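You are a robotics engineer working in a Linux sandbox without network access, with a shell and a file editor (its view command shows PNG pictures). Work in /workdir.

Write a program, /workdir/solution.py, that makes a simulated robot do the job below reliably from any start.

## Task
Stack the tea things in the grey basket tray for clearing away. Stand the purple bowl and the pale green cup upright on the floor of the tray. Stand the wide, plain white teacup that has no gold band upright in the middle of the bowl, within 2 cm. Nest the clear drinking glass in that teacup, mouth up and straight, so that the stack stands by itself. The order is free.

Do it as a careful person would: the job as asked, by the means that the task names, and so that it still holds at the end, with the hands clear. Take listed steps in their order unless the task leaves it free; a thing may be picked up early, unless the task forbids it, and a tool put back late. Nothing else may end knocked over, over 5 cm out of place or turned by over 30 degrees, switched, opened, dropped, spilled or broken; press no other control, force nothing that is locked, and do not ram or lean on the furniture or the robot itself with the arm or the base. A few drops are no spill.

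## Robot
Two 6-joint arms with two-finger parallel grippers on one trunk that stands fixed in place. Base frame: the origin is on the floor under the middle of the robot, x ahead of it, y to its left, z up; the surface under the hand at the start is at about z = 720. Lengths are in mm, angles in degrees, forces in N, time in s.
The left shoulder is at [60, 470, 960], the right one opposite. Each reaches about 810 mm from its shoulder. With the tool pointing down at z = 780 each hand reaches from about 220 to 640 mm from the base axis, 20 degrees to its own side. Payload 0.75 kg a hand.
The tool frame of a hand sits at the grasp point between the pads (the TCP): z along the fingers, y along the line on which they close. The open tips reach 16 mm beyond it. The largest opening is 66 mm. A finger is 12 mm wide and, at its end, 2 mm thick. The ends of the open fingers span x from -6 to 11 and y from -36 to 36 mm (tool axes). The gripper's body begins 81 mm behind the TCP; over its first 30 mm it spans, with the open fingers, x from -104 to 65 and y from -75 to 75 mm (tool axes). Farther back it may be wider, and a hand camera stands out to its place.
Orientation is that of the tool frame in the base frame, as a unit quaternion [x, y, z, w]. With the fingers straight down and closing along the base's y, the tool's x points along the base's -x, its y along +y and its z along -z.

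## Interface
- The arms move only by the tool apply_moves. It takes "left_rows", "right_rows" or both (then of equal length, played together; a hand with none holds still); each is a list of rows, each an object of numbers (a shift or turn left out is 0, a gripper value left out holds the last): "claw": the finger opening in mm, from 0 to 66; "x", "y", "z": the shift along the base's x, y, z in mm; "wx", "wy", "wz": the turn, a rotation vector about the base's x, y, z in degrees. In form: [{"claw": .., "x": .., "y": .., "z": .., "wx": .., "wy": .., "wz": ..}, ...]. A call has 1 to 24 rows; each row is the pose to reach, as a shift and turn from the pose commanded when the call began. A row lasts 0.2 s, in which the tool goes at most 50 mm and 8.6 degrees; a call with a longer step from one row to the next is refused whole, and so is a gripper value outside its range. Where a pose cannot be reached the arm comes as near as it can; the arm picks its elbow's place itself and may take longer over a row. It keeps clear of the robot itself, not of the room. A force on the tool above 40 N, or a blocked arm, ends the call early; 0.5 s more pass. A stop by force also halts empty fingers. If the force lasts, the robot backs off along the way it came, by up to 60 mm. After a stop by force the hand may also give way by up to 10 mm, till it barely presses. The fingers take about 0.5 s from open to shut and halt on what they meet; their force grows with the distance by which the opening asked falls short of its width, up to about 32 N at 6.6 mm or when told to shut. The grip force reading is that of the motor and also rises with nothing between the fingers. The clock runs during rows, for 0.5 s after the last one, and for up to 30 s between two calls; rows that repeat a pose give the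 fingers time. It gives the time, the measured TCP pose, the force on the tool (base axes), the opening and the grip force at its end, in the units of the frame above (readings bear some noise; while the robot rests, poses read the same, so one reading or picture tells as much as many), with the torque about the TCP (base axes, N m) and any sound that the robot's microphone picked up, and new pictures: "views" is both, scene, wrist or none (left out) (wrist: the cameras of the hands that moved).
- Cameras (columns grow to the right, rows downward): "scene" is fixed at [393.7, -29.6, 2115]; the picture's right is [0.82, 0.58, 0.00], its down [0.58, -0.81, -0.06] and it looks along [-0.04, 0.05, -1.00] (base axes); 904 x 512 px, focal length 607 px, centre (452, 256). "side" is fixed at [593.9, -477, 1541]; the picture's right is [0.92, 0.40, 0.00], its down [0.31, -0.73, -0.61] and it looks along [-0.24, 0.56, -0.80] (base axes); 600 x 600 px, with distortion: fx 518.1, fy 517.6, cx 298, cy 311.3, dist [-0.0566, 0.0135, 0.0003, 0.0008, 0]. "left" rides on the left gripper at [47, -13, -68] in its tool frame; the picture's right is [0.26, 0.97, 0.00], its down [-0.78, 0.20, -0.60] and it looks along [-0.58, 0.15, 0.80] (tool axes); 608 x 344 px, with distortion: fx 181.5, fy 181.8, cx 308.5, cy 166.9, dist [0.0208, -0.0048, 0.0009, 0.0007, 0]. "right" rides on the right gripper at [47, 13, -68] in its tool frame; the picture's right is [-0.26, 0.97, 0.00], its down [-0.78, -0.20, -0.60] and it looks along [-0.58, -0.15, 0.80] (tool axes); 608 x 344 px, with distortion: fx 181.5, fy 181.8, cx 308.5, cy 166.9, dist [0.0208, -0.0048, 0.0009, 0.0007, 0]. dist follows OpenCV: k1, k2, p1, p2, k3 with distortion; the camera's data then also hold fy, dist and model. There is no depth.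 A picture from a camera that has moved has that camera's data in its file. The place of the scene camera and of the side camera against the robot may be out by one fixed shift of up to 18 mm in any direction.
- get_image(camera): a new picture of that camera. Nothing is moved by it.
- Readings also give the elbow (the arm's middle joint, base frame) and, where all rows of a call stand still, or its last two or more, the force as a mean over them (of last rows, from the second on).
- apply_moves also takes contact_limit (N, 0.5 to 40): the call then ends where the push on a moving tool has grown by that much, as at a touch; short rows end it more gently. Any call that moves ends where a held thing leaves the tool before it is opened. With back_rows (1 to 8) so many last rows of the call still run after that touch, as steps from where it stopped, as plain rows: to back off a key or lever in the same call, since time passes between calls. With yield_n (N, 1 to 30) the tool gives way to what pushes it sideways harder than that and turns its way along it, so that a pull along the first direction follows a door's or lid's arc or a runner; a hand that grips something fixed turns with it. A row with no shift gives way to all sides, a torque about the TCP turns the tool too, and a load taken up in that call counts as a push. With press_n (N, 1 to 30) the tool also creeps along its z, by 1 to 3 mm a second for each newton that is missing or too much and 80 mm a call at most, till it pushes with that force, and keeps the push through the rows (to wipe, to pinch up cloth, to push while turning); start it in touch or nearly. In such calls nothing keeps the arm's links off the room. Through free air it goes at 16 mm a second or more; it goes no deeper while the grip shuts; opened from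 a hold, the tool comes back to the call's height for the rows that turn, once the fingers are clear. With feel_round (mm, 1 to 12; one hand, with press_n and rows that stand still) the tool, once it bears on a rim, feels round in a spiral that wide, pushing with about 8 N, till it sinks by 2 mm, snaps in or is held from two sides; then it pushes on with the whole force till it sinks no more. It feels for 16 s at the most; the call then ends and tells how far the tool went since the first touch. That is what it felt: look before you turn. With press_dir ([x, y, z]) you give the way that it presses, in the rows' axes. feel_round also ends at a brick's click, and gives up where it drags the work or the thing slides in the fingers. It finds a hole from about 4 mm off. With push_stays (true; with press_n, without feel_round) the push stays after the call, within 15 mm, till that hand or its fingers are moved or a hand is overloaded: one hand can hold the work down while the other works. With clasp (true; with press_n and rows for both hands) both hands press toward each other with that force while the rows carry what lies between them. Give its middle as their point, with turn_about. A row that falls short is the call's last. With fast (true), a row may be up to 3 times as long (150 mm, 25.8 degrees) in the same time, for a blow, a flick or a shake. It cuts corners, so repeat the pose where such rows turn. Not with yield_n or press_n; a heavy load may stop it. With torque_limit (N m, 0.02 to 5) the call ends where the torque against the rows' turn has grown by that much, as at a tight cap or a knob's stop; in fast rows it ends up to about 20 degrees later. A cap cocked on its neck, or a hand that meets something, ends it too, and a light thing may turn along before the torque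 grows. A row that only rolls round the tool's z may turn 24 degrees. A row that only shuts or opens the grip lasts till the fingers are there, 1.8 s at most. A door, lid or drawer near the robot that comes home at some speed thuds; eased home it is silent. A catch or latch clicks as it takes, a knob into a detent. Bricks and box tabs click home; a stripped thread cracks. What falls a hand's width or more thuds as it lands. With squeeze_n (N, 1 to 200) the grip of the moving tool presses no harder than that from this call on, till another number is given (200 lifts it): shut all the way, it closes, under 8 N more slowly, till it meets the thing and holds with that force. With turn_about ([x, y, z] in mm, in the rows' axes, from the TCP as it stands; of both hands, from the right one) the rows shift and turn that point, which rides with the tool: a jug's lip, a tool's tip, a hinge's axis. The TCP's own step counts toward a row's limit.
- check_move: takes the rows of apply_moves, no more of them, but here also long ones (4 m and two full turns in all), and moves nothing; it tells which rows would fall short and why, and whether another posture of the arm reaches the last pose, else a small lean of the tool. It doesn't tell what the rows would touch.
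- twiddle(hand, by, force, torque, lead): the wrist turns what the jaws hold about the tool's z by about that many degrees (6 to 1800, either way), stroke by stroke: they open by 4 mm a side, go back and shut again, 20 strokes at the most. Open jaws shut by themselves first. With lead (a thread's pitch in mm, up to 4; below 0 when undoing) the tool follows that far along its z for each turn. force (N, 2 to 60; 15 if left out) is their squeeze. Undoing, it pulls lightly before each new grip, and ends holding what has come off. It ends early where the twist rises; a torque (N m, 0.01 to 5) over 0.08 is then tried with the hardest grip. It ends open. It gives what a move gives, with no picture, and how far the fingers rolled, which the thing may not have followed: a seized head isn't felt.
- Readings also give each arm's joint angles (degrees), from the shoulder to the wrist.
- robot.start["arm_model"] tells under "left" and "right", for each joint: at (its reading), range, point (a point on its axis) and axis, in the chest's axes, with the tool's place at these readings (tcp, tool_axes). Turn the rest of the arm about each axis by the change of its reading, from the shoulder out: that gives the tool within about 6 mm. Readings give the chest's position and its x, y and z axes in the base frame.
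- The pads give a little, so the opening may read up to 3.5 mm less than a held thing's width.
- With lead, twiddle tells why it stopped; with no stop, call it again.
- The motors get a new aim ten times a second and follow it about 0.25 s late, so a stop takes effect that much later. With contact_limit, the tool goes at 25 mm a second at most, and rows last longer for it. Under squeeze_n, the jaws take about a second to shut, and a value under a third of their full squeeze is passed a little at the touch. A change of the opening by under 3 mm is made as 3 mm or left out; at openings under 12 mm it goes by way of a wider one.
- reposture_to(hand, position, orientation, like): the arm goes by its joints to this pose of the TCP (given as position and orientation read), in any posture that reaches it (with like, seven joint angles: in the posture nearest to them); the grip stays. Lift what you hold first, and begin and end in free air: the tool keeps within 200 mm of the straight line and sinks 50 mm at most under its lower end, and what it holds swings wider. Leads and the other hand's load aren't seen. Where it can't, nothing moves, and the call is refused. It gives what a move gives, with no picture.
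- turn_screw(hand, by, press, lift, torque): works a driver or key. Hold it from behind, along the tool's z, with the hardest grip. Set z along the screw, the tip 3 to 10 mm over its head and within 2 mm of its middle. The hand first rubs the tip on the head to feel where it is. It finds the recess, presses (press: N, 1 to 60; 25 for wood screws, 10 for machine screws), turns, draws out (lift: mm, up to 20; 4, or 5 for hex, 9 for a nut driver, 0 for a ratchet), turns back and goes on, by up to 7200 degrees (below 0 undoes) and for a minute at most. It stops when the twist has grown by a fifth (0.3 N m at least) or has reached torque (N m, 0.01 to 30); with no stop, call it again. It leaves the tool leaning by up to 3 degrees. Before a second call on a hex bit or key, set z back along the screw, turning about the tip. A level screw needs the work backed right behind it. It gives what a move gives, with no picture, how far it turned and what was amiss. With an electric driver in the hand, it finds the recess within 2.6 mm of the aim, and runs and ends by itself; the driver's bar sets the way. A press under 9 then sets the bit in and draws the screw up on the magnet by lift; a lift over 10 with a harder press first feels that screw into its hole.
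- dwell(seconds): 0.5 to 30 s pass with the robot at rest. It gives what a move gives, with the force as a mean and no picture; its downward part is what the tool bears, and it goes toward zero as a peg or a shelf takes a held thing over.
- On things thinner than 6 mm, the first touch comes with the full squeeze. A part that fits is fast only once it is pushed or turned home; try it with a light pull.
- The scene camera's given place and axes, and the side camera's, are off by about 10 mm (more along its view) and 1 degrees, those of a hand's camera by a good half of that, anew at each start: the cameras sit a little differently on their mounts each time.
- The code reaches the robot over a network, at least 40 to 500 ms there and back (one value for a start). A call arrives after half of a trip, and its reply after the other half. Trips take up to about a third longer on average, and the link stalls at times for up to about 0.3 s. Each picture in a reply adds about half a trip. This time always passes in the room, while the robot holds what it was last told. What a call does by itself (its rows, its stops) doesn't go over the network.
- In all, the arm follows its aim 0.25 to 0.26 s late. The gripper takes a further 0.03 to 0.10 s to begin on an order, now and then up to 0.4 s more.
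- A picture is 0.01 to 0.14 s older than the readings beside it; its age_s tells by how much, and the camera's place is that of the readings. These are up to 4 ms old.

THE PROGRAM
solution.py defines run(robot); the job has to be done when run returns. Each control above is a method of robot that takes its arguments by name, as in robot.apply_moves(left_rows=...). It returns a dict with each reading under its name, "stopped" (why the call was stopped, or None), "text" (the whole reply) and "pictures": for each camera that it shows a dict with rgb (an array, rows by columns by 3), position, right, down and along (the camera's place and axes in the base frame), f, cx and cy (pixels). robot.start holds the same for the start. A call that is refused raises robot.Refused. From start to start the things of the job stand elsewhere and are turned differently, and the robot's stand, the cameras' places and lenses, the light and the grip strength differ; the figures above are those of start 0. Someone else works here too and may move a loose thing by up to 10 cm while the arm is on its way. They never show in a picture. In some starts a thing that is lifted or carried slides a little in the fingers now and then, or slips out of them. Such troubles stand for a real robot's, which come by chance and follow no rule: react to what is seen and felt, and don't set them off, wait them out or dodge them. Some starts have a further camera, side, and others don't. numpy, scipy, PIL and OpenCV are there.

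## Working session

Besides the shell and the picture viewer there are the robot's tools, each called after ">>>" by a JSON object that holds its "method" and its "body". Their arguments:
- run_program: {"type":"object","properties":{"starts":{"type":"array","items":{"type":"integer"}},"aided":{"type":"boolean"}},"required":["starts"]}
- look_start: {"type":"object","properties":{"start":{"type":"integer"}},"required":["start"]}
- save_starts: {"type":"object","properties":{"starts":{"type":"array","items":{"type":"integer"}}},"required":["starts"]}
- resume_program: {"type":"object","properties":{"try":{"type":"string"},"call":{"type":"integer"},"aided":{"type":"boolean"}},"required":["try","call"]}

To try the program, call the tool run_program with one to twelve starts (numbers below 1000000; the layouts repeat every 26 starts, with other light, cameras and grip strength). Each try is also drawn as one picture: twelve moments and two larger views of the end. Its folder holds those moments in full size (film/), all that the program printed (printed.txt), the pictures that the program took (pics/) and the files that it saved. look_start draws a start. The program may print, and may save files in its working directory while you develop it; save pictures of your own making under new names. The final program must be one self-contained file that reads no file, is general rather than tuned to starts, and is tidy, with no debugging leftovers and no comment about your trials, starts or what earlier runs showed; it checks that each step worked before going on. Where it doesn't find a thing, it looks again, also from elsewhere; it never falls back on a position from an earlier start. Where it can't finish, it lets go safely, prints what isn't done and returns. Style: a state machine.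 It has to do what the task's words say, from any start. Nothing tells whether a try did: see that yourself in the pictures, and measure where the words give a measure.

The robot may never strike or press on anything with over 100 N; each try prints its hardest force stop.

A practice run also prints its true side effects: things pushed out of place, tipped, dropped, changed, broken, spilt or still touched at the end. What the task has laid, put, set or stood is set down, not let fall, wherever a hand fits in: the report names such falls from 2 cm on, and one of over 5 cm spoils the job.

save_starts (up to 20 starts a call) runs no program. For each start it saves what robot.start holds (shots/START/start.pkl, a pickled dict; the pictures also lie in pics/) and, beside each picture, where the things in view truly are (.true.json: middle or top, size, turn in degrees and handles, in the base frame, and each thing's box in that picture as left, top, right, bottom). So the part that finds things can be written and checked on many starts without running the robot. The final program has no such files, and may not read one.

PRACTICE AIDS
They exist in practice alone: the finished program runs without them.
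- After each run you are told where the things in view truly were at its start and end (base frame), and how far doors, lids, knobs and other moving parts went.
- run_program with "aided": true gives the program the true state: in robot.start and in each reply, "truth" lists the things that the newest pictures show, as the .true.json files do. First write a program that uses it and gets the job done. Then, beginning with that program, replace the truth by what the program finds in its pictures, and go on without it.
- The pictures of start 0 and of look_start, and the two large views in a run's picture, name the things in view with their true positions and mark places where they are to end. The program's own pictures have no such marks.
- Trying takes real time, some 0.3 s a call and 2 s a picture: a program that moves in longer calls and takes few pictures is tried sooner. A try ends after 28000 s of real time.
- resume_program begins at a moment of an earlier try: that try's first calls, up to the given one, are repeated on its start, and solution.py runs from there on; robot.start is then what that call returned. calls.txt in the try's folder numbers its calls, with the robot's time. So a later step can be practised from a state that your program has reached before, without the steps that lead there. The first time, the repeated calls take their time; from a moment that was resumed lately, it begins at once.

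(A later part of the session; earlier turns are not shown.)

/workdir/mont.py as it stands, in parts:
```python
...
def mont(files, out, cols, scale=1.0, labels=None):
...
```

View /workdir/runs/024_start44/film.png

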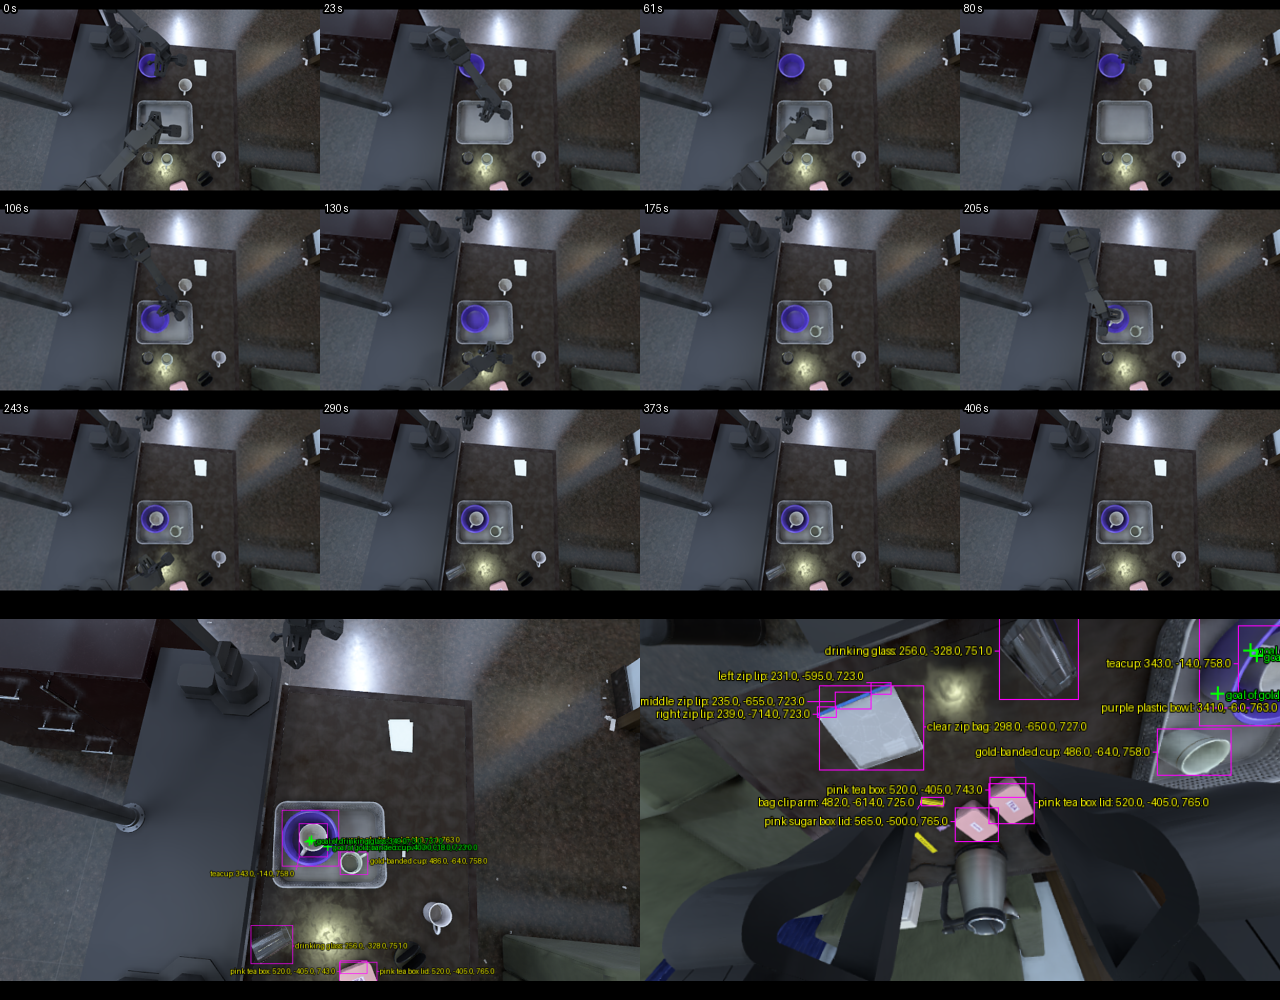

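```bash
cd /workdir; cat src/p8_job.py; cat src/p5_arm.py
```

```text
# ------------------------------------------------------- the state machine

class Job:
    """Each state is a method that does one step, checks it and gives the next state.

    name is the thing in work and base what it is being taken to, or None for its place on the table.
    held is its pose in the tool frame for as long as it is in the fingers.
    A thing that has slipped out of them is taken up and set down anew, wherever it has landed.
    """

    ATTEMPTS = 7
    TROUBLES = 30
    LOOKOUTS = ((340, 0, 0), (230, -35, 10), (260, 110, 25), (280, 55, 10), (300, -60, 20), (250, 0, -10))
    CLOSE_LOOKOUTS = ((280, 45, 15), (280, -45, -5))

    def __init__(self, robot):
        self.robot, self.world = robot, World(robot)
        self.attempts, self.setbacks, self.views = dict.fromkeys(BASES, 0), 0, []
        self.name = self.base = self.arm = self.grip = self.held = self.spot = self.yaw = None
        self.calibrated, self.slipped = False, set()

    def run(self):
        state, troubles = self.survey, 0
        while state is not None:
            try:
                state = state()
            except (Trouble, self.robot.Refused) as trouble:
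                print("%s: %s" % (state.__name__, trouble))
                troubles += 1
                if troubles < self.TROUBLES or self.held is not None:
                    state = self.recover
                else:
                    state = None if state == self.give_up else self.give_up
        for name, base in BASES.items():
            if not (in_place(self.world, name) and ready(self.world, base)):
                print("Not done: the %s does not stand in the %s." % (SHAPES[name].label, SHAPES[base].label))
            elif name in self.slipped:
                print("Not done: the %s fell into its place and was not set down." % SHAPES[name].label)

    # Looking

    def standing(self):
        return [name for name in SHAPES if self.held is None or name != self.name]

    def look(self):
        """A picture from the working hand; gives the things that it confirms."""
        world = self.world
        view = world.view(self.arm.name)
        self.views = [view]
        if self.held is not None:
            world.put(self.name, view.tool @ self.held)
        seen = world.observe(view, [name for name in self.standing()
                                    if np.linalg.norm((world.pose(name).p - view.tool.p)[:2]) < 330])
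        if self.held is not None:
            self.held, confirmed = world.fit_held(view, self.name, self.held)
            if confirmed:
                seen.add(self.name)
        return seen

    def look_at(self, name):
        self.world.loosen(name, 3)
        if name not in self.look():
            self.world.mistaken.append(self.world.pose(name).p)
            self.world.known.discard(name)
            raise Trouble("the %s is not where it was" % SHAPES[name].label)

    def look_from(self, arm, point, *place):
        arm.go(arm.lookout(point, *place), claw=52)
        return self.world.view(arm.name)

    def overview(self):
        """Confirm the standing things in the fixed cameras, and search for those that are not there."""
        world, seen = self.world, set()
        for camera in world.fixed:
            view = world.view(camera)
            confirmed = world.observe(view, self.standing())
            if "tray" in confirmed:
                world.note_grey(view)
            self.views.append(view)
            seen |= confirmed
        for view in self.views:
            view.place(world.belief)
        placed = {name for name in BASES if in_place(world, name)}
        for name in self.standing():
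            if name not in seen and (name not in placed or BASES[name] not in placed | seen):
                world.locate(name, self.views)
                placed.discard(name)
        self.views = []

    def hunt(self, name):
        """Look for a thing from the hands, all over the table."""
        for (x, y), arm in product(((400, 260), (400, 0), (560, 200), (330, 420)), self.world.arms.values()):
            view = self.look_from(arm, np.array([x, y * HANDS[arm.name], TABLE_Z]), 360, 0, 15)
            self.world.observe(view, SHAPES)
            arm.park()
            if self.world.locate(name, [view]):
                return True
        return False

    # Holding

    def gripping(self):
        return 1.0 < self.arm.opening() < 9.0

    def hanging(self):
        return self.arm.pose() @ self.held

    def let_go(self):
        """Note that the thing is out of the hand, somewhere about there."""
        self.world.put(self.name, self.hanging())
        self.world.known.discard(self.name)
        self.world.last_held[self.name], self.held = self.hanging().p, None

    def goal(self):
        return goal_pose(self.world, self.base, self.spot, self.yaw, self.grip)

    def bring(self, pose, speed, within=np.inf):
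        """Move the held thing to a pose."""
        self.arm.go(pose @ self.held.inverse(), speed, within, about=self.held.p)
        if not self.gripping():
            raise Trouble("the %s has left the fingers" % SHAPES[self.name].label)

    def bring_over(self):
        """Settle on a goal, and carry the held thing to above it, upright and clear of all else."""
        self.spot = spot_for(self.world, self.name, self.base)
        cost, self.yaw = plan_placing(self.world, self.arm, self.name, self.base, self.spot, self.held.inverse())
        if cost == np.inf:
            raise Trouble("there is no way to set the %s down" % SHAPES[self.name].label)
        start, goal = self.hanging().upright(), self.goal()
        middle = (start.p + goal.p) / 2
        first, second = (carry_height(self.world, self.name, end, middle) for end in (start.p, goal.p))
        if start.p[2] < first - 5:
            self.bring(start.at_height(first), 14)
            self.look()
        spins = [self.arm.joints_for(pose @ self.held.inverse()) for pose in (start, goal)]
        if first != second and all(joints is not None for joints in spins):
            halfway = self.arm.true_pose(np.mean(spins, 0))[0] @ self.held
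            self.bring(Pose(middle, halfway.upright().R).at_height(max(first, second)), 18)
            first = second
        self.bring(goal.at_height(max(first, second)), 18)

    def bears(self, pose, force=-np.inf):
        """Ease the held thing down to a pose; whether it has come to bear on something before, with that force."""
        stopped = self.arm.move(pose @ self.held.inverse(), 4)
        return bool(stopped) or self.hanging().p[2] > pose.p[2] + 3 and self.arm.upward_force() > force

    # States

    def survey(self):
        """Clear the view and find the tray."""
        world = self.world
        world.forget()
        for arm in world.arms.values():
            arm.park()
        if not any(world.locate("tray", [world.view(camera)]) for camera in world.fixed) and not self.hunt("tray"):
            return None
        world.loosen("tray", 20)
        return self.calibrate

    def calibrate(self):
        """Look at the tray from each hand in several postures, to learn how its readings are out."""
        world, self.views = self.world, []
        for arm in world.arms.values():
            views = []
            for place in self.LOOKOUTS:
                if len(views) < 4:
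                    view = self.look_from(arm, world.pose("tray").p, *place)
                    world.fit_fingers(view)
                    if world.observe(view, ["tray"]):
                        world.note_grey(view)
                        views.append(view)
            arm.park()
            if len(views) < 3:
                raise Trouble("the %s hand's camera does not make out the tray" % arm.name)
            self.views += views
        self.calibrated = True
        return self.choose

    def choose(self):
        """See how all stands, and pick the next thing whose base is ready."""
        world = self.world
        for arm in world.arms.values():
            arm.park()
        self.overview()
        for name, base in BASES.items():
            if in_place(world, name) and name not in self.slipped or self.attempts[name] >= self.ATTEMPTS:
                continue
            if base == "tray" or ready(world, base):
                self.name, self.base, self.setbacks = name, base, 0
                self.attempts[name] += 1
                return self.approach if {name, base} <= world.known else self.seek
        return None

    def seek(self):
        """Look from elsewhere for a thing that the fixed cameras do not show."""
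        missing = self.name if self.base in self.world.known else self.base
        if not self.hunt(missing):
            self.attempts[self.name] += 3
            raise Trouble("the %s is nowhere to be seen" % SHAPES[missing].label)
        return self.approach if self.name in self.world.known else self.choose

    def approach(self):
        """Bring the open fingers to the thing's rim. One that has fallen is first stood up on the table."""
        world, name = self.world, self.name
        if fallen(world.pose(name)):
            self.base = None
        self.arm, self.grip = plan_taking(world, name, self.base, spot_for(world, name, self.base))
        world.tried.append(world.pose(name).out(self.grip.p))
        self.arm.go(above(world.pose(name) @ self.grip), claw=claw_to_take(world, name))
        self.look_at(name)
        for back in (65, 38):
            self.arm.go(world.pose(name) @ self.grip @ Pose(-UP * back), 20, within=4)
            self.look_at(name)
        return self.take

    def take(self):
        world, name, arm = self.world, self.name, self.arm
        arm.go(world.pose(name) @ self.grip, 8)
        self.look_at(name)
        world.homes.setdefault(name, world.pose(name).p)
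        if arm.miss(world.pose(name) @ self.grip) > 2.5:
            arm.go(world.pose(name) @ self.grip, 8, within=2.5)
        arm.grip(0)
        self.held = self.grip.inverse()
        if not self.gripping():
            raise Trouble("the fingers have missed the %s" % SHAPES[name].label)
        return self.lift

    def lift(self):
        self.bring(self.hanging().shifted(UP * 25), 7)
        return self.carry if self.name in self.look() else self.let_down

    def carry(self):
        self.bring_over()
        if self.base is not None:
            self.look_at(self.base)
        return self.lower

    def lower(self):
        for height in (SHAPES[self.base or "tray"].height + 8, 35, 12):
            self.bring(self.goal().shifted(UP * height), 10, within=2.5)
            self.look()
        if self.arm.miss(self.goal().shifted(UP * 12) @ self.held.inverse()) > 3:
            self.bring(self.goal().shifted(UP * 12), 8, within=2.5)
        return self.set_down

    def set_down(self):
        goal, label = self.goal(), SHAPES[self.name].label
        if not any(self.bears(goal.shifted(-UP * depth)) for depth in (5, 10, 15, 20)):
            raise Trouble("nothing bears the %s" % label)
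        if not self.gripping():
            raise Trouble("the %s has left the fingers" % label)
        if self.hanging().p[2] > goal.p[2] + 7:
            raise Trouble("the %s rests on something" % label)
        return self.release

    def release(self):
        pose = self.hanging().upright().at_height(self.goal().p[2])
        self.arm.grip(CLAW_TO_LEAVE[self.name])
        if self.gripping():
            raise Trouble("the fingers have not opened")
        self.let_go()
        self.slipped.discard(self.name)
        self.world.put(self.name, pose, [2, 2, 1.5, 3, 3, 0] if self.base == "teacup" else [3, 3, 1, 0.5, 0.5, 0])
        self.arm.back_off(45)
        return self.check

    def check(self):
        self.look_at(self.name)
        if self.base is None:
            self.world.known.discard(self.name)
        elif not in_place(self.world, self.name):
            raise Trouble("the %s does not stand as it should" % SHAPES[self.name].label)
        return self.choose

    def recover(self):
        """After a failed step, try on with a thing that is still held; else get the hand clear."""
        if not self.calibrated:
            return self.survey
        if self.held is not None and self.gripping():
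            self.setbacks += 1
            return self.regroup if self.setbacks < 5 else self.let_down
        if self.held is not None:
            self.let_go()
            self.slipped.add(self.name)
        if self.arm is None or self.arm.parked():
            return self.choose
        self.arm.back_off(45)
        return self.choose if self.name in self.world.known else self.retrace

    def retrace(self):
        """Look closely round where a thing was last seen: it may have been moved, or have fallen."""
        world, self.views = self.world, []
        point = world.pose(self.name).at_height(TABLE_Z).p
        self.arm.rise()
        for place in self.CLOSE_LOOKOUTS:
            self.views.append(self.look_from(self.arm, point, *place))
            world.observe(self.views[-1], SHAPES)
        return self.choose

    def regroup(self):
        """Stand back with the held thing and find its base again; failing that, put the thing back."""
        base, self.base = self.base, None
        self.look()
        self.bring_over()
        self.look()
        self.overview()
        if self.setbacks < 3 and ready(self.world, base):
            self.base = base
        return self.carry

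    def let_down(self):
        """Lower a thing that cannot be carried on, till it pushes harder than friction would, and let go."""
        here = self.hanging()
        try:
            any(self.bears(here.at_height(z), force=9) for z in np.arange(here.p[2] - 5, TABLE_Z - 30, -5))
        finally:
            self.let_go()
            self.arm.grip(CLAW_TO_LEAVE[self.name])
        return self.recover

    def give_up(self):
        for arm in self.world.arms.values():
            arm.park()
        return None


def run(robot):
    Job(robot).run()


# -------------------------------------------------------------------- arms

class Arm:
    """One arm. Its poses are true ones: the readings corrected by what the pictures have shown.

    A soft joint sags under the weight that it bears and trails by its friction, so commands lead by both.
    SAG and DRAG are in degrees for each mm by which a degree of the joint lifts the tool.
    """

    SAG = np.array([0, 0.17, 0.06, 0, 0, 0])
    DRAG = np.array([0, 0.115, 0, 0, 0, 0])
    FRICTION = np.array([0.18, 0.2, 0.43, 0.13, 0.2, 0.17])
    LONGEST_CALL = 21

    def __init__(self, world, name):
        self.world, self.belief, self.name = world, world.belief, name
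        start = world.reply
        chest = Pose(start["chest position"], squared(np.array(start["chest axes"]).T))
        self.chain = Chain(start["arm_model"][name], chest)
        self.rest = Pose([270, 450 * HANDS[name], 1040], DOWN)
        self.trend = np.zeros(6)

    def forget(self):
        self.belief.set(self.name + " joints", 0, [1.2, 0.8, 1, 3, 2.5, 3])
        self.belief.set(self.name + " mount", 0, [5, 5, 4, 0.5, 0.5, 0.3])
        self.forget_play()

    def forget_play(self):
        self.belief.set(self.name + " play", 0, [1, 1, 1, 0.2, 0.2, 0.2])

    def joints(self):
        return np.array(self.world.reply[self.name + "_joint angles"])[self.chain.used]

    def opening(self):
        return self.world.reply[self.name + "_grip_width"]

    def upward_force(self):
        return self.world.reply[self.name + "_wrist_force"][2]

    def true_pose(self, joints):
        tool, moves = self.chain.forward(joints + self.belief[self.name + " joints"])
        play = self.belief[self.name + " play"]
        return Pose(tool.p + play[:3], turn(play[3:]) @ tool.R), moves

    def pose(self):
        return self.true_pose(self.joints())[0]

    def joints_for(self, pose):
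        """The readings at which the tool is truly at the pose, or None."""
        play = self.belief[self.name + " play"]
        joints = self.chain.inverse(Pose(pose.p - play[:3], turn(-play[3:]) @ pose.R))
        return None if joints is None else joints - self.belief[self.name + " joints"]

    def distance(self, points):
        """How far points lie from the shoulder, seen from above."""
        return np.linalg.norm((points - self.chain.shoulder)[..., :2], axis=-1)

    def strain(self, pose):
        """How awkward a pose is: near full stretch, folded tight, the wrist straight or the hand spun far."""
        joints = self.joints_for(pose)
        low, high = self.chain.range.T
        if joints is None or (joints < low + 8).any() or (joints > high - 8).any():
            return np.inf
        _, _, elbow, _, wrist, spin = joints
        if elbow < 32 or wrist < 15:
            return np.inf
        return (max(0, 60 - elbow, 2 * (elbow - 113), 35 - wrist) / 10) ** 2 + (spin / 130) ** 4

    def legs(self, pose, speed, about):
        """The joints along a move, in eased legs of one call each.

        A point that rides with the tool goes straight, unless that would stretch the arm out on the way.
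        """
        now, goal = self.joints(), self.joints_for(pose)
        if goal is None:
            raise Trouble("a pose is out of the %s arm's reach" % self.name)
        here, moves = self.chain.forward(now)
        start, end = here @ Pose(about), self.chain.forward(goal)[0] @ Pose(about)
        change = Pose(end.p - start.p, end.R @ start.R.T).numbers()
        spin = (goal - now)[[0, 5]] @ moves[5, [0, 5]]
        change[5] = spin + wrap(change[5] - spin)
        length = max(np.linalg.norm(change[:3]) / speed, np.linalg.norm(change[3:]) / min(6, speed / 2.5),
                     np.abs(goal - now)[3:5].sum() / 6)
        count = int(1.5 * length / self.LONGEST_CALL) + 1
        eased = np.linspace(0, 1, max(2, int(1.5 * length / count) + 1) + 1)
        eased -= 0.5 * np.sin(2 * np.pi * eased) / (2 * np.pi)
        shares = np.concatenate([(leg + eased) / count for leg in range(count)])
        steps = [Pose.of(change * share) for share in shares]
        way = [Pose(start.p + step.p, step.R @ start.R) @ Pose(-about) for step in steps]
        track = self.chain.follow(now, way)
        if track[:, 2].min() < min(now[2], goal[2], 38) - 4 or np.abs(track[-1] - goal).max() > 3:
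            track = now + np.outer(shares, goal - now)
        return np.split(track, count)

    def command(self, joints):
        """The pose to command for the arm to stand at these readings, given each joint's last way."""
        lift = self.chain.forward(joints)[1][2]
        lead = self.SAG * lift + self.trend * (self.FRICTION + self.DRAG * np.abs(lift))
        return self.chain.forward(joints + lead)[0]

    def move(self, pose, speed=30, claw=None, about=np.zeros(3)):
        """Go to a pose at about speed mm a row. Gives why the arm was stopped, or None."""
        for track in self.legs(pose, speed, about):
            start, steps = self.command(self.joints()), []
            moving = np.ptp(track, axis=0) > 0.12
            for row, joints in enumerate(track):
                ahead = track[min(row + 3, len(track) - 1)] - joints
                wanted = np.where(moving & (np.abs(ahead) > 0.02), np.sign(ahead), self.trend)
                self.trend += np.clip(wanted - self.trend, -0.7, 0.7) if row else wanted - self.trend
                steps.append(start.error_to(self.command(joints)))
            stopped = self.play(steps + steps[-1:], claw)
            if stopped:
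                return stopped
        return None

    def play(self, steps, claw=None):
        rows = [dict(zip(("x", "y", "z", "wx", "wy", "wz"), map(float, step))) for step in steps]
        if claw is not None:
            rows = [dict(row, claw=float(claw)) for row in rows]
        reply = self.world.robot.apply_moves(**{self.name + "_rows": rows})
        self.world.reply = self.world.robot.dwell(seconds=0.5) if reply["stopped"] else reply
        return reply["stopped"]

    def go(self, pose, speed=30, within=np.inf, **options):
        """Move through free air, then take up what the soft joints have left undone."""
        for _ in range(3):
            stopped = self.move(pose, speed, **options)
            if stopped:
                raise Trouble("the %s arm was stopped: %s" % (self.name, stopped))
            if self.miss(pose) < within:
                break

    def miss(self, pose):
        return np.linalg.norm(self.pose().error_to(pose) * [1, 1, 0.5, 1.5, 1.5, 0.5])

    def grip(self, claw):
        self.play([np.zeros(6)] * 3, claw)

    def withdraw(self, pose, speed):
        """Go to a pose, or as near to it as the arm gets without stretching out."""
        way = self.chain.shoulder - pose.out(self.chain.wrist)
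        self.go(pose.shifted(unit(way) * max(0, np.linalg.norm(way) - 0.97 * self.chain.reach)), speed)

    def back_off(self, distance):
        self.withdraw(self.pose() @ Pose(-UP * distance), 8)

    def rise(self):
        if self.pose().p[2] < CLEAR_Z - 10:
            self.withdraw(self.pose().at_height(CLEAR_Z), 20)

    def parked(self):
        return np.linalg.norm(self.pose().p - self.rest.p) < 60

    def park(self):
        if not self.parked():
            self.rise()
            self.go(self.rest)

    def lookout(self, point, height, spin=0, pitch=0):
        """A pose from which the hand's camera has a point in clear view from that far above."""
        way = bearing(point - self.chain.shoulder)
        axes = turn(UP * (way + spin * HANDS[self.name])) @ turn([0, pitch, 0]) @ DOWN
        gaze = axes @ [-0.33, 0, 0.94]
        pose = Pose(point + gaze * height / gaze[2] - axes @ HAND_CAMERA, axes)
        shifts = [heading(way) * distance for distance in np.arange(-200, 201, 20)]
        return min((pose.shifted(shift) for shift in shifts),
                   key=lambda option: self.strain(option) + (np.linalg.norm(option.p - pose.p) / 30) ** 2)
```

```bash
cd /workdir; ls runs/024_start44/pics | grep png | tail -42; cat mont.py; ls runs/024_start45/pics | grep png | head -20
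```

```text
132_left.png
134_left.png
136_left.png
138_left.png
143_left.png
148_scene.png
149_side.png
151_right.png
154_right.png
158_right.png
161_scene.png
162_side.png
164_right.png
166_right.png
168_right.png
170_right.png
174_right.png
179_right.png
183_right.png
185_scene.png
186_side.png
188_left.png
191_right.png
195_right.png
199_right.png
202_right.png
204_scene.png
205_side.png
207_left.png
210_right.png
214_right.png
217_right.png
220_scene.png
221_side.png
223_left.png
226_right.png
228_scene.png
229_side.png
230_scene.png
231_side.png
232_scene.png
233_side.png
import sys, cv2, numpy as np
def mont(files, out, cols, scale=1.0, labels=None):
    ims=[cv2.imread(f) if isinstance(f,str) else f for f in files]
    ims=[cv2.resize(i,None,fx=scale,fy=scale,interpolation=cv2.INTER_AREA if scale<1 else cv2.INTER_CUBIC) if scale!=1 else i.copy() for i in ims]
    h=max(i.shape[0] for i in ims); w=max(i.shape[1] for i in ims)
    rows=(len(ims)+cols-1)//cols
    M=np.zeros((rows*h,cols*w,3),np.uint8)
    for k,i in enumerate(ims):
        if labels: cv2.putText(i,str(labels[k]),(4,16),0,0.5,(0,255,255),1)
        M[k//cols*h:k//cols*h+i.shape[0],k%cols*w:k%cols*w+i.shape[1]]=i
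    cv2.imwrite(out,M)
000_left.png
000_right.png
000_scene.png
000_side.png
004_scene.png
007_left.png
009_left.png
013_left.png
016_left.png
022_right.png
024_right.png
031_scene.png
034_left.png
036_left.png
040_left.png
043_left.png
049_right.png
051_right.png
055_right.png
058_right.png
```

```bash
cd /workdir; cat src/p7_plan.py; cat src/p2_shapes.py
```

```text
# ---------------------------------------------------------------- planning

BASES = {"bowl": "tray", "cup": "tray", "teacup": "bowl", "glass": "teacup"}
CLAW_TO_TAKE = {"bowl": 40, "cup": 28, "teacup": 30, "glass": 30}
CLAW_TO_LEAVE = {"bowl": 32, "cup": 24, "teacup": 16, "glass": 30}
OFF_CENTRE = {"teacup": 16, "glass": 9}
ANGLES = range(0, 360, 15)
# Ways to pinch a wall, as pitch, share of the full depth and cost: a slanted finger cannot go as deep.
PINCHES = [(0, 1, 0), (0, 0.4, 6)] + [(side * pitch, share, pitch / 7) for pitch, share
                                      in ((10, 0.7), (20, 0.4), (32, 0.35), (45, 0.35)) for side in (-1, 1)]


def in_place(world, name):
    """Whether a thing stands upright where the task wants it."""
    base = BASES[name]
    if not {name, base} <= world.known:
        return False
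    pose = world.pose(name)
    foot = world.pose(base).into(pose.p)
    if pose.tilt() > 6 or abs(foot[2] - SHAPES[base].seat) > 6:
        return False
    if base != "tray":
        return np.linalg.norm(foot[:2]) < OFF_CENTRE[name]
    return world.inside(pose.p, "tray") and not (name == "cup" and world.inside(pose.p, "bowl"))


def ready(world, base):
    """Whether things may be stood in a base."""
    return base in world.known and (base == "tray" or in_place(world, base) and ready(world, BASES[base]))


def tightness(gap, wanted=12):
    return np.where(gap < 0.5, np.inf, 14 * np.maximum(0, 1 - gap / wanted) ** 2)


def tray_spots(world):
    """The places, in the tray's frame, where bowl and cup have the most room within easy reach.

    Both arms have to reach the bowl; the cup needs only the arm that is nearest to it.
    """
    tray, frame, arms = SHAPES["tray"], world.pose("tray"), list(world.arms.values())
    grid = np.array(list(product(range(-84, 85, 6), range(-126, 127, 6), [tray.seat])), float)
    spots, costs = {}, {}
    for name, scale in (("bowl", 55), ("cup", 72)):
        if name == "cup" and name in world.known:
            arms = [min(arms, key=lambda arm: arm.distance(world.pose("cup").p))]
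        reach = np.max([arm.distance(frame.out(grid)) for arm in arms], 0)
        walls = tray.core + tray.rings[-1, 0] - 2 - np.abs(grid[:, :2]) - SHAPES[name].radius_at(30)
        spots[name], costs[name] = grid, (np.maximum(0, reach - 500) / scale) ** 4 + tightness(walls, 28).sum(1)
        if in_place(world, name):
            spots[name], costs[name] = frame.into(world.pose(name).p)[None], np.zeros(1)
    gaps = cdist(spots["bowl"], spots["cup"]) - SHAPES["bowl"].radius - SHAPES["cup"].radius
    total = costs["bowl"][:, None] + costs["cup"] + tightness(gaps, 32)
    bowl, cup = np.unravel_index(np.argmin(total), total.shape)
    return {"bowl": spots["bowl"][bowl], "cup": spots["cup"][cup]}


def spot_for(world, name, base):
    """Where a thing's foot belongs, in its base's frame; without a base, that is where it first stood."""
    if base is None:
        return world.homes[name]
    return tray_spots(world)[name] if base == "tray" else UP * SHAPES[base].seat


def goal_pose(world, base, spot, yaw, grip):
    """Where a thing is to stand; in the bowl it goes a little off the middle, for its handle and the finger."""
    goal = Pose(spot if base is None else world.pose(base).out(spot), turn(UP * yaw))
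    return goal @ Pose([-6.5, -5 * unit(grip.p[:2])[1], 0]) if base == "bowl" else goal


def above(tool):
    """The pose from which the hand comes down to a thing."""
    return tool.at_height(max(CLEAR_Z + 10, tool.p[2] + 90))


def hand_cost(world, arm, name, tool, claw):
    """What speaks against a pose of the hand at a thing, and against the way down to it."""
    strain = 0.0
    for pose in (above(tool), tool @ Pose(-UP * 65), tool):
        strain += arm.strain(pose) / 3
        if strain == np.inf:
            return strain
    hand = tool.out(hand_points(claw))
    return strain + tightness(min(world.room(hand - tool.R[:, 2] * back, name) for back in (0, 25)))


def plan_placing(world, arm, name, base, spot, grip):
    """The cost and the yaw of the best way to set down a thing that is held by this grip."""
    start, options = arm.joints_for(world.pose(name) @ grip), []
    for yaw in ANGLES:
        goal = goal_pose(world, base, spot, yaw, grip)
        cost = hand_cost(world, arm, name, goal @ grip, CLAW_TO_LEAVE[name])
        if cost < np.inf and SHAPES[name].handle and base != "bowl":
            cost += tightness(world.room(goal.out(SHAPES[name].handle_points), name) - 5)
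        if cost < np.inf and start is not None:
            cost += abs(arm.joints_for(goal @ grip)[5] - start[5]) / 100
        options.append((cost, yaw))
    return min(options)


def claw_to_take(world, name):
    """In the tray there is less room to open the fingers."""
    return (CLAW_TO_LEAVE if world.inside(world.pose(name).p, "tray") else CLAW_TO_TAKE)[name]


def taking_cost(world, arm, name, grip):
    """What speaks against a grip on a thing as it stands, such as having been tried there before."""
    tool, claw = world.pose(name) @ grip, claw_to_take(world, name)
    tries = sum(np.linalg.norm(tool.p - place) < 25 for place in world.tried)
    handle_gap = SHAPES[name].gap(grip.out(hand_points(claw)), wall=False)
    return hand_cost(world, arm, name, tool, claw) + tightness(handle_gap, 20) + 3 * tries


def plan_taking(world, name, base, spot):
    """The arm and the grip with which a thing is best taken up and set down at its spot.

    A hand's camera looks to one side, so one of the two ways round (flip) shows more of the thing.
    """
    least, best = np.inf, None
    for (pitch, share, cost), arm, flip in product(PINCHES, world.arms.values(), (-1, 1)):
        extra = cost + arm.distance(world.pose(name).p) / 100 + 1.5 * (flip == HANDS[arm.name])
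        if extra + 1 >= least:
            continue
        grips = [SHAPES[name].grip(azimuth, flip, pitch, share) for azimuth in ANGLES]
        costs = [extra + taking_cost(world, arm, name, grip) for grip in grips]
        for index in np.argsort(costs)[::2]:
            if costs[index] + 1 < least:
                total = costs[index] + plan_placing(world, arm, name, base, spot, grips[index])[0]
                if total < least:
                    least, best = total, (arm, grips[index])
    if best is None:
        raise Trouble("no grip on the %s will do" % SHAPES[name].label)
    return best


def carry_height(world, name, start, end):
    """How high a thing's foot has to be to pass over all that is near the straight way."""
    way, sweep = between(start, end, 20), max(SHAPES[name].radius, SHAPES[name].handle) + 25
    tops = [pose.p[2] + shape.height for shape, pose in world.others(name)
            if shape.spread(pose.into(way)).min() < max(shape.radius, shape.handle) + sweep]
    return max(tops + [TABLE_Z + 40]) + 30


# ------------------------------------------------------------------ shapes

class Shape:
    """An open vessel: rings of (radius, height) from the rim down, round a point or a rectangle.

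    seat: how high over its foot a thing stands in it. handle: how far its handle reaches along its x.
    pinch: the radius and the lean of its wall at the rim, and how deep the fingers take it.
    looks: the lowest and highest contrast to what is round it, greenness and blueness.
    lying: its tilt when it has fallen over.
    """

    STEPS = 72

    def __init__(self, label, rings, seat=0, core=(0, 0), handle=0, flange=0, channel="light",
                 pinch=None, looks=None, lying=None):
        self.label, self.seat, self.handle, self.flange = label, seat, handle, flange
        self.channel, self.pinch, self.looks, self.lying = channel, pinch, looks, lying
        self.rings, self.core = np.array(rings, float), np.array(core, float)
        self.radius, self.height = self.rings[0]
        self.clear = channel == "clear"
        self.least_support = 0.42 if self.clear else 0.5
        self.points = np.vstack([self.ring(*ring) for ring in self.rings])
        corners = self.rings - [1.5, 0]
        if flange:
            corners = np.insert(corners, 1, corners[0] - [flange, 0], 0)
        self.profile = between(corners[:-1], corners[1:], 24).reshape(-1, 2)
        arc = np.linspace(-100, 100, 14 if handle else 0) * RAD
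        self.handle_points = np.c_[self.radius + (handle - self.radius - 3) * np.cos(arc), 0 * arc,
                                   self.height - 24 + 18 * np.sin(arc)]

    def ring(self, radius, height, steps=STEPS):
        angles = (np.arange(steps) + 0.5) * 2 * np.pi / steps
        spokes = np.c_[np.cos(angles), np.sin(angles)]
        return np.c_[spokes * radius + np.sign(spokes) * self.core, np.full(steps, height)]

    def spread(self, points):
        """How far points in the shape's own frame lie from its axis or core; below 0 within the core."""
        beyond = np.abs(points[..., :2]) - self.core
        return np.linalg.norm(np.maximum(beyond, 0), axis=-1) + np.minimum(beyond.max(-1), 0)

    def radius_at(self, height):
        return np.interp(height, self.rings[::-1, 1], self.rings[::-1, 0])

    def gap(self, points, wall=True):
        """The least room between points in the shape's own frame and its wall or handle."""
        near = points[(points[:, 2] < self.height + 20) & (self.spread(points) < self.radius + 50)]
        gaps = [20.0]
        if len(near) and wall:
            gaps.append(cdist(np.c_[self.spread(near), near[:, 2]], self.profile).min() - 1.5)
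        if len(near) and self.handle:
            gaps.append(cdist(near, self.handle_points).min() - 5)
        return min(gaps)

    def grip(self, azimuth, flip, pitch, share):
        """The tool's pose in the shape's own frame with the wall between the fingers, by a share of the depth."""
        radius, lean, depth = self.pinch
        spoke = heading(azimuth)
        axes = turn(np.cross(UP, spoke) * lean) @ turn(UP * (azimuth - 90 * flip)) @ DOWN @ turn([0, pitch, 0])
        down_wall = -(UP + spoke * np.tan(lean * RAD)) * depth * share
        return Pose(spoke * radius + UP * self.height + down_wall, axes) @ Pose([-FINGER_MIDDLE, 0, 0])


SHAPES = {
    "tray": Shape("grey tray", [(39, 67.5), (23, 3)], seat=3, core=(97, 137.3)),
    "bowl": Shape("purple bowl", [(88, 78), (62.8, 0)], seat=4, flange=7, channel="purple",
                  pinch=(82.4, 17, 18), looks=[(-9, 9), (-9, -0.1), (0.3, 9)]),
    "teacup": Shape("white teacup", [(44, 61), (41.6, 40), (38.8, 25), (30.4, 12), (22.6, 0)], seat=10,
                    handle=69, lying=58, pinch=(42, 8, 16), looks=[(0, 9), (-0.1, 0.05), (-0.2, 0.15)]),
    "cup": Shape("pale green cup", [(33.7, 69.5), (31.6, 8), (24.6, 0)], handle=62, lying=88,
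                 pinch=(31.7, 1, 18), looks=[(-0.2, 9), (0.05, 0.2), (-0.35, 0)]),
    "glass": Shape("drinking glass", [(35.8, 107.7), (27.3, 0)], channel="clear", lying=85,
                   pinch=(34, 4.5, 22), looks=[(-0.8, 0.4), (-0.15, 0.15), (-0.3, 0.3)]),
}

# One finger, as x, distance outward from its pad, and z: its two convex parts and its tip's outline.
FINGER = [
    np.array([(7, 0, 16), (7, 3, 16), (-2, 0, 16), (-2, 3, 16),
              (19, 4, -38), (19, 25, -38), (-21, 4, -38), (-21, 22, -38)], float),
    np.array([(20, 4, -36), (20, 24, -36), (27, 6, -48), (27, 27, -48), (22, 7, -62), (22, 27, -62),
              (-21, 4, -38), (-30, 7, -62), (-30, 27, -62)], float),
]
FINGER_TIP = np.array([(14.4, 18.5, -20), (7.1, 3.2, 16), (7.1, 0, 16), (-2.2, 0, 16), (-15.2, 3.5, -20)])
FINGER_MIDDLE = 2.4
HAND_CAMERA = np.array([47.0, 0.0, -68.0])


def on_finger(points, opening, side):
    return (points + [0, opening / 2, 0]) * [1, side, 1]


def hull_points(corners):
    first, second = np.triu_indices(len(corners), 1)
    return between(corners[first], corners[second], 10).reshape(-1, 3)


@lru_cache(maxsize=None)
def hand_points(opening):
    """Points all over the fingers, the camera and the front of the gripper's body."""
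    camera = np.array([(x, y, -55) for x in (30, 70) for y in (-35, 35)], float)
    body = np.array([(x, y, -81) for x in (-104, 65) for y in (-75, 75)], float)
    fingers = [on_finger(hull_points(part), opening, side) for part in FINGER for side in (-1, 1)]
    return np.vstack(fingers + [hull_points(camera), hull_points(body)])
```

```bash
cd /workdir; cat src/p6_world.py; cat src/p4_scan.py
```

```text
# ------------------------------------------------------------------- world

STANDING = np.array([0.3, 0.3, 0.3, 0.1, 0.1, 0.3])
STAND_CORNER = np.array([175.0, 850.0])
REACH = 690.0


def fallen(pose):
    return pose.tilt() > 25


class World:
    """Where the cameras, the hands and the things are, kept up to date from pictures.

    homes: where each thing stood when it was first taken up. last_held: where the hand last had it.
    mistaken: where things were sought in vain. tried: where the fingers have set out to take a thing.
    """

    def __init__(self, robot):
        self.robot, self.reply, self.belief = robot, robot.start, Belief()
        self.fixed = [name for name in ("scene", "side") if name in robot.start["pictures"]]
        self.arms = {name: Arm(self, name) for name in HANDS}
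        self.known, self.grey = set(), {}
        self.homes, self.last_held, self.mistaken, self.tried = {}, {}, [], []
        self.forget()

    def forget(self):
        self.known.clear()
        self.grey.clear()
        for name in self.fixed:
            self.belief.set(name, 0, [10, 10, 14, 0.8, 0.8, 0.8])
        for name in SHAPES:
            self.belief.set(name, 0, STANDING)
        for arm in self.arms.values():
            arm.forget()

    def pose(self, name):
        return Pose.of(self.belief[name])

    def put(self, name, pose, sigma=0):
        self.belief.set(name, pose.numbers(), np.maximum(STANDING, sigma))
        self.known.add(name)

    def loosen(self, name, distance):
        self.belief.loosen(name, np.array([1, 1, 0, 0, 0, 0.2]) * distance)

    def put_found(self, name, pose):
        """Take a pose that a search has given; a thing that has been handled may have come to lean."""
        if fallen(pose):
            self.put(name, pose, [6, 6, 5, 10, 10, 0])
        else:
            self.put(name, pose, [4, 4, 2, 5, 5, 0] if name in self.last_held else [3, 3, 0, 0, 0, 1.5])

    def others(self, *names):
        return [(SHAPES[other], self.pose(other)) for other in sorted(self.known - set(names))]

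    def inside(self, point, name):
        shape = SHAPES[name]
        return name in self.known and shape.spread(self.pose(name).into(point)) < shape.radius

    def view(self, camera):
        picture = self.robot.get_image(camera=camera)["pictures"][camera]
        if camera not in self.arms:
            view = View(camera, picture)
            view.place(self.belief)
            return view
        self.arms[camera].forget_play()
        view = HandView(self.arms[camera], picture)
        view.place(self.belief)
        view.hide_fingers(5)
        return view

    def edges(self, view, name):
        """A thing's outline; over the pale tray a pale cup may be lighter or darker than its ground."""
        shape, pose = SHAPES[name], self.pose(name)
        channel = "clear" if shape.handle and self.inside(pose.p, "tray") else shape.channel
        return outline(view, channel, shape, pose, self.others(name))

    def refine(self, views, names, camera_free=True):
        """Fit the named things, and with them the cameras, to pictures. Gives a Sighting for each pair."""
        def models():
            parts = {}
            for view, name in product(views, names):
                camera, pose, edges = view.place(self.belief), self.pose(name), self.edges(view, name)
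                flow = -edges.flow(view.pose.p) @ camera * camera_free
                telling = [1, 1, 1, 1, 1, SHAPES[name].core.any()]
                flow[..., self.belief.slot[name]] = edges.flow(pose.p) @ pose.rates() * telling
                parts[view, name] = edges, flow
            return parts

        return fit(self.belief, models)

    def observe(self, view, names):
        """Refine, leaving out each thing that does not lie on the edges. Gives the things confirmed."""
        names = [name for name in names if name in self.known]
        while names:
            saved = self.belief.save()
            sightings = self.refine([view], names)
            margins = {name: sighting.support - SHAPES[name].least_support
                       for (_, name), sighting in sightings.items() if sighting.count}
            if min(margins.values(), default=0) >= 0:
                return {name for name in names if sightings[view, name].good(0)}
            self.belief.restore(saved)
            view.place(self.belief)
            names.remove(min(margins, key=margins.get))
        return set()

    def fit_fingers(self, view):
        """Find the hand camera's mount from where it sees its own open fingers."""
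        def models():
            camera, parts = view.place(self.belief), {}
            mount = self.belief.slot[view.name + " mount"]
            for side in (-1, 1):
                corners = view.finger_points(FINGER_TIP[::side], side)
                edges = Edges(view, "dark", corners[:-1], corners[1:])
                flow = np.zeros((len(edges.points), 2, len(self.belief.mean)))
                flow[..., mount] = -edges.flow(view.pose.p) @ camera[:, mount]
                parts[side] = edges, flow
            return parts

        saved = self.belief.save()
        view.hidden[:] = 0
        found = all(sighting.good(0.35) for sighting in fit(self.belief, models, noise=3).values())
        if not found:
            self.belief.restore(saved)
        view.place(self.belief)
        view.hide_fingers(5)
        return found

    def fit_held(self, view, name, held):
        """A thing's pose in the tool frame, and whether the picture bears it out.

        It is the last known one, unless the picture shows that the thing has slid.
        """
        best = view.tool @ held
        self.put(name, best)
        support = Sighting(self.edges(view, name)).support
        slips = np.kron(np.eye(2), view.tool.R) * [3, 1, 4, 2, 6, 4]
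        for slide in (0, 8, 16, 24):
            wanted = max(0.4, support) + 0.06 + slide / 150
            if wanted < 1:
                pose = view.tool @ held.shifted(UP * slide)
                self.put(name, pose)
                self.belief.loosen(name, np.linalg.solve(pose.rates(), lever_arm(pose.p - view.tool.p) @ slips))
                sighting = self.refine([view], [name], camera_free=False)[view, name]
                if sighting.good(wanted):
                    best, support = self.pose(name), sighting.support
        self.put(name, best)
        return view.tool.inverse() @ best, support > 0.3

    def note_grey(self, view):
        """Take the tray's floor as this camera's grey."""
        floor = np.vstack([SHAPES["tray"].ring(-inset, 3) for inset in (10, 40, 70)])
        colours = view.colours(self.pose("tray").out(floor))
        if len(colours) > 50:
            self.grey.setdefault(view.name, np.median(colours[len(colours) // 2:], 0))

    def mismatch(self, name, pose, views):
        """How far the colours at a place are from those of the named thing."""
        shape, features = SHAPES[name], []
        mouth, surround = (np.vstack([shape.ring(shape.radius * share, shape.height, 40) for share in shares])
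                           for shares in (np.linspace(0.6, 0.97, 6), (1.3, 1.6)))
        for view in views:
            within, without = view.colours(pose.out(mouth)), view.colours(pose.out(surround))
            within = within[within.max(1) < np.log(250)]
            if view.name in self.grey and len(within) > 80 and len(without) > 20:
                colour = np.median(within[len(within) // 2:], 0)
                red, green, blue = colour - self.grey[view.name]
                features.append([colour.mean() - np.median(without.mean(1)),
                                 green - (red + blue) / 2, blue - green])
        if shape.looks is None or not features:
            return 0.0
        feature = np.median(features, 0)
        return np.abs(feature - np.clip(feature, *np.transpose(shape.looks))) @ [0.8, 8, 2]

    def misgiving(self, name, pose, views):
        """What speaks against a thing's being at a place.

        That is its colours, having been sought there in vain, and being far from where the hand had it.
        """
        in_vain = sum(np.linalg.norm(pose.p - place) < 15 for place in self.mistaken)
        way = np.linalg.norm(pose.p - self.last_held[name]) if name in self.last_held else 0
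        return self.mismatch(name, pose, views) + 0.1 * in_vain + max(0, way - 200) / 500

    def rest(self, name, pose):
        """A pose found by its rim, stood on whatever is under it; None if another thing is there."""
        shape, z = SHAPES[name], TABLE_Z
        for other, place in self.others(name):
            if shape.core.any() or shape.radius > other.radius + other.core[0] + 5:
                continue
            spread = other.spread(place.into(pose.p))
            if other.seat and spread < other.radius - 0.8 * shape.rings[-1, 0]:
                z = max(z, place.p[2] + other.seat)
            elif spread < other.radius + 0.6 * shape.radius:
                return None
        return pose.at_height(z)

    def try_guess(self, name, guess, views):
        """Fit a thing from a guess and keep nothing of it; gives how well it is borne out, and its pose."""
        saved, known = self.belief.save(), set(self.known)
        self.put_found(name, guess)
        views = [view for view in views if view.overlooks(guess.p)]
        sightings = self.refine(views, [name]).values()
        pose, self.known = self.pose(name), known
        self.belief.restore(saved)
        for view in views:
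            view.place(self.belief)
        weights = np.minimum([sighting.count for sighting in sightings], 50)
        support = weights @ [sighting.support for sighting in sightings] / max(weights.sum() + 3, 28)
        return support - self.misgiving(name, pose, views) - 0.1 * fallen(guess), pose

    def guesses(self, name, views):
        """Where a thing may be: upright anywhere within reach, or, once handled, as last seen or fallen."""
        shape, ranked = SHAPES[name], []
        for score, pose in scan(views, shape, 10):
            pose = self.rest(name, pose)
            if pose is not None and min(arm.distance(pose.p) for arm in self.arms.values()) < REACH:
                ranked.append((score - self.misgiving(name, pose, views), pose))
        ranked.sort(key=lambda entry: -entry[0])
        yield from (pose for score, pose in ranked[:3] if score > 0.2)
        if name in self.last_held:
            last = self.pose(name)
            stood = self.rest(name, last)
            if stood is not None and last.p[2] < stood.p[2] + 8:
                yield last
            if shape.lying:
                yield from (pose for _, pose in scan_fallen(views, shape, last.p, self.others(name), 5))

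    def locate(self, name, views):
        """Search pictures for a thing. Where it is not found, all stays as it was."""
        shape, best = SHAPES[name], None
        wanted = shape.least_support + 0.05
        for guess in self.guesses(name, views):
            support, pose = self.try_guess(name, guess, views)
            if support > wanted:
                wanted, best = support, pose
            if wanted > shape.least_support + 0.3:
                break
        if best is not None:
            self.put_found(name, with_handle(views, shape, best) if shape.handle else best)
        return best is not None

    def room(self, points, *skipped):
        """The least gap between points and the table, the robot's stand or any vessel but the skipped ones."""
        gaps = [shape.gap(pose.into(points)) for shape, pose in self.others(*skipped)]
        return min(gaps + [points[:, 2].min() - TABLE_Z, (points[:, ::2] - STAND_CORNER).max(1).min()])


# --------------------------------------------------------- table-wide scan

PITCH = 2.5
GRID = np.stack(np.meshgrid(np.arange(150, 860, PITCH), np.arange(-620, 620, PITCH), indexing="ij"), -1)


def plan_edges(view, z):
    """A picture laid flat on the level z: its edges as doubled angles, and where it shows anything."""
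    level = np.dstack([GRID, np.full(GRID.shape[:2], z)])
    pixels = view.project(level).astype(np.float32)
    plan = cv2.remap(np.log(view.rgb + 15), pixels, None, cv2.INTER_LINEAR)
    slope = np.gradient(plan, axis=0) + 1j * np.gradient(plan, axis=1)
    field = (slope ** 2).mean(2) / ((np.abs(slope) ** 2).mean(2) + 0.04 ** 2)
    shown = view.shows(pixels) & view.overlooks(level)
    return field * shown, shown


def rim_stencil(shape, yaw):
    """The edges that a vessel's rim should make in such a plan."""
    cells = int((np.linalg.norm(shape.core) + shape.radius) / PITCH) + 3
    steps = np.arange(-cells, cells + 1) * PITCH
    own = (steps[:, None] + 1j * steps) * np.exp(-1j * yaw * RAD)
    spoke = (own.real - np.clip(own.real, -shape.core[0], shape.core[0])
             + 1j * (own.imag - np.clip(own.imag, -shape.core[1], shape.core[1])))
    weight = np.exp(-0.5 * ((np.abs(spoke) - shape.radius + 1) / 1.8) ** 2)
    return weight / weight.sum() * np.exp(2j * (np.angle(spoke) + yaw * RAD))


def correlate(image, stencil):
    return cv2.filter2D(image.astype(np.float32), -1, stencil, borderType=cv2.BORDER_CONSTANT)


def scan(views, shape, count):
    """The likeliest places of a vessel's rim over the whole table, as (score, pose)."""
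    plans = [plan_edges(view, TABLE_Z + shape.height) for view in views]
    yaws = np.arange(0, 180, 3) if shape.core.any() else [0]
    scores = []
    for yaw in yaws:
        stencil = rim_stencil(shape, yaw)
        matches = [correlate(field.real, stencil.real) + correlate(field.imag, stencil.imag)
                   for field, _ in plans]
        seen = correlate(sum(shown for _, shown in plans), np.abs(stencil))
        scores.append(sum(0.3 * match + 0.7 * maximum_filter(match, 3) for match in matches) / (seen + 0.3))
    best, turned = np.max(scores, 0), np.argmax(scores, 0)
    peaks = np.argwhere((best == maximum_filter(best, 13)) & (best > 0.1))
    peaks = sorted(map(tuple, peaks), key=lambda cell: -best[cell])[:count]
    return [(best[cell], Pose(np.r_[GRID[cell], TABLE_Z], turn(UP * yaws[turned[cell]]))) for cell in peaks]


def scan_fallen(views, shape, centre, others, count):
    """The likeliest poses of a vessel that lies on its side near a point, as (score, pose)."""
    shifts, found = np.array(list(product(range(-150, 151, 6), range(-150, 151, 6), [0])), float), []
    for way in range(0, 360, 12):
        axes = turn(heading(way) * shape.lying)
        points = shape.points @ axes.T
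        pose = Pose(np.r_[centre[:2] - points[:, :2].mean(0), TABLE_Z - points[:, 2].min()], axes)
        spine = pose.out(between(UP * 10, UP * (shape.height - 10), 4)) + shifts[:, None]
        scores = np.zeros(len(shifts))
        for other, place in others:
            scores -= np.abs(other.spread(place.into(spine)) - other.radius_at(30)).min(1) < 20
        for view in views:
            edges = outline(view, shape.channel, shape, pose, [])
            some = slice(None, None, len(edges.points) // 30 + 1)
            pixels = view.project(edges.points[some] + shifts[:, None])
            evidence = edge_evidence(view, shape.channel, pixels, edges.normals[some], 2) * view.shows(pixels)
            scores += evidence.sum(1) / (evidence.shape[1] + 3) / len(views)
        found.append((scores.max(), pose.shifted(shifts[np.argmax(scores)])))
    return sorted(found, key=lambda entry: -entry[0])[:count]


def with_handle(views, shape, pose):
    """A vessel's pose, spun about its axis to where a handle stands out light beside it."""
    options = [pose @ Pose(np.zeros(3), turn(UP * yaw)) for yaw in range(0, 360, 4)]
    points = np.array([option.out(shape.handle_points[1:-1]) for option in options])
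    total, count = 0, 8
    for view in views:
        body = np.zeros_like(view.hidden)
        cv2.fillConvexPoly(body, cv2.convexHull(view.project(pose.out(shape.points)).astype(np.int32)), 1)
        pixels = view.project(points)
        aside = unit(np.gradient(pixels, axis=1))[..., ::-1] * [-1, 1] * 12 * view.scale(pose.p)
        rails = np.array([pixels, pixels - aside, pixels + aside])
        free = view.shows(rails).all(0) & (view.sample(cv2.dilate(body, None), pixels) == 0)
        light = view.sample(view.channels["clear"], rails)
        total += (np.clip((light[0] - light[1:].max(0)) / 25, -0.3, 1) * free).sum(1)
        count += free.sum(1)
    return options[np.argmax(total / count - (points[..., 2].min(1) < TABLE_Z - 5))]
```

```bash
cd /workdir; python3 - <<'E'
from mont import mont
d='runs/024_start44/pics/'
n=['151_right','154_right','158_right','164_right','166_right','168_right','170_right','174_right','179_right','183_right','191_right','195_right']
mont([d+x+'.png' for x in n],'v/a.png',3,0.85,n)
E
```

```text
(no output)
```

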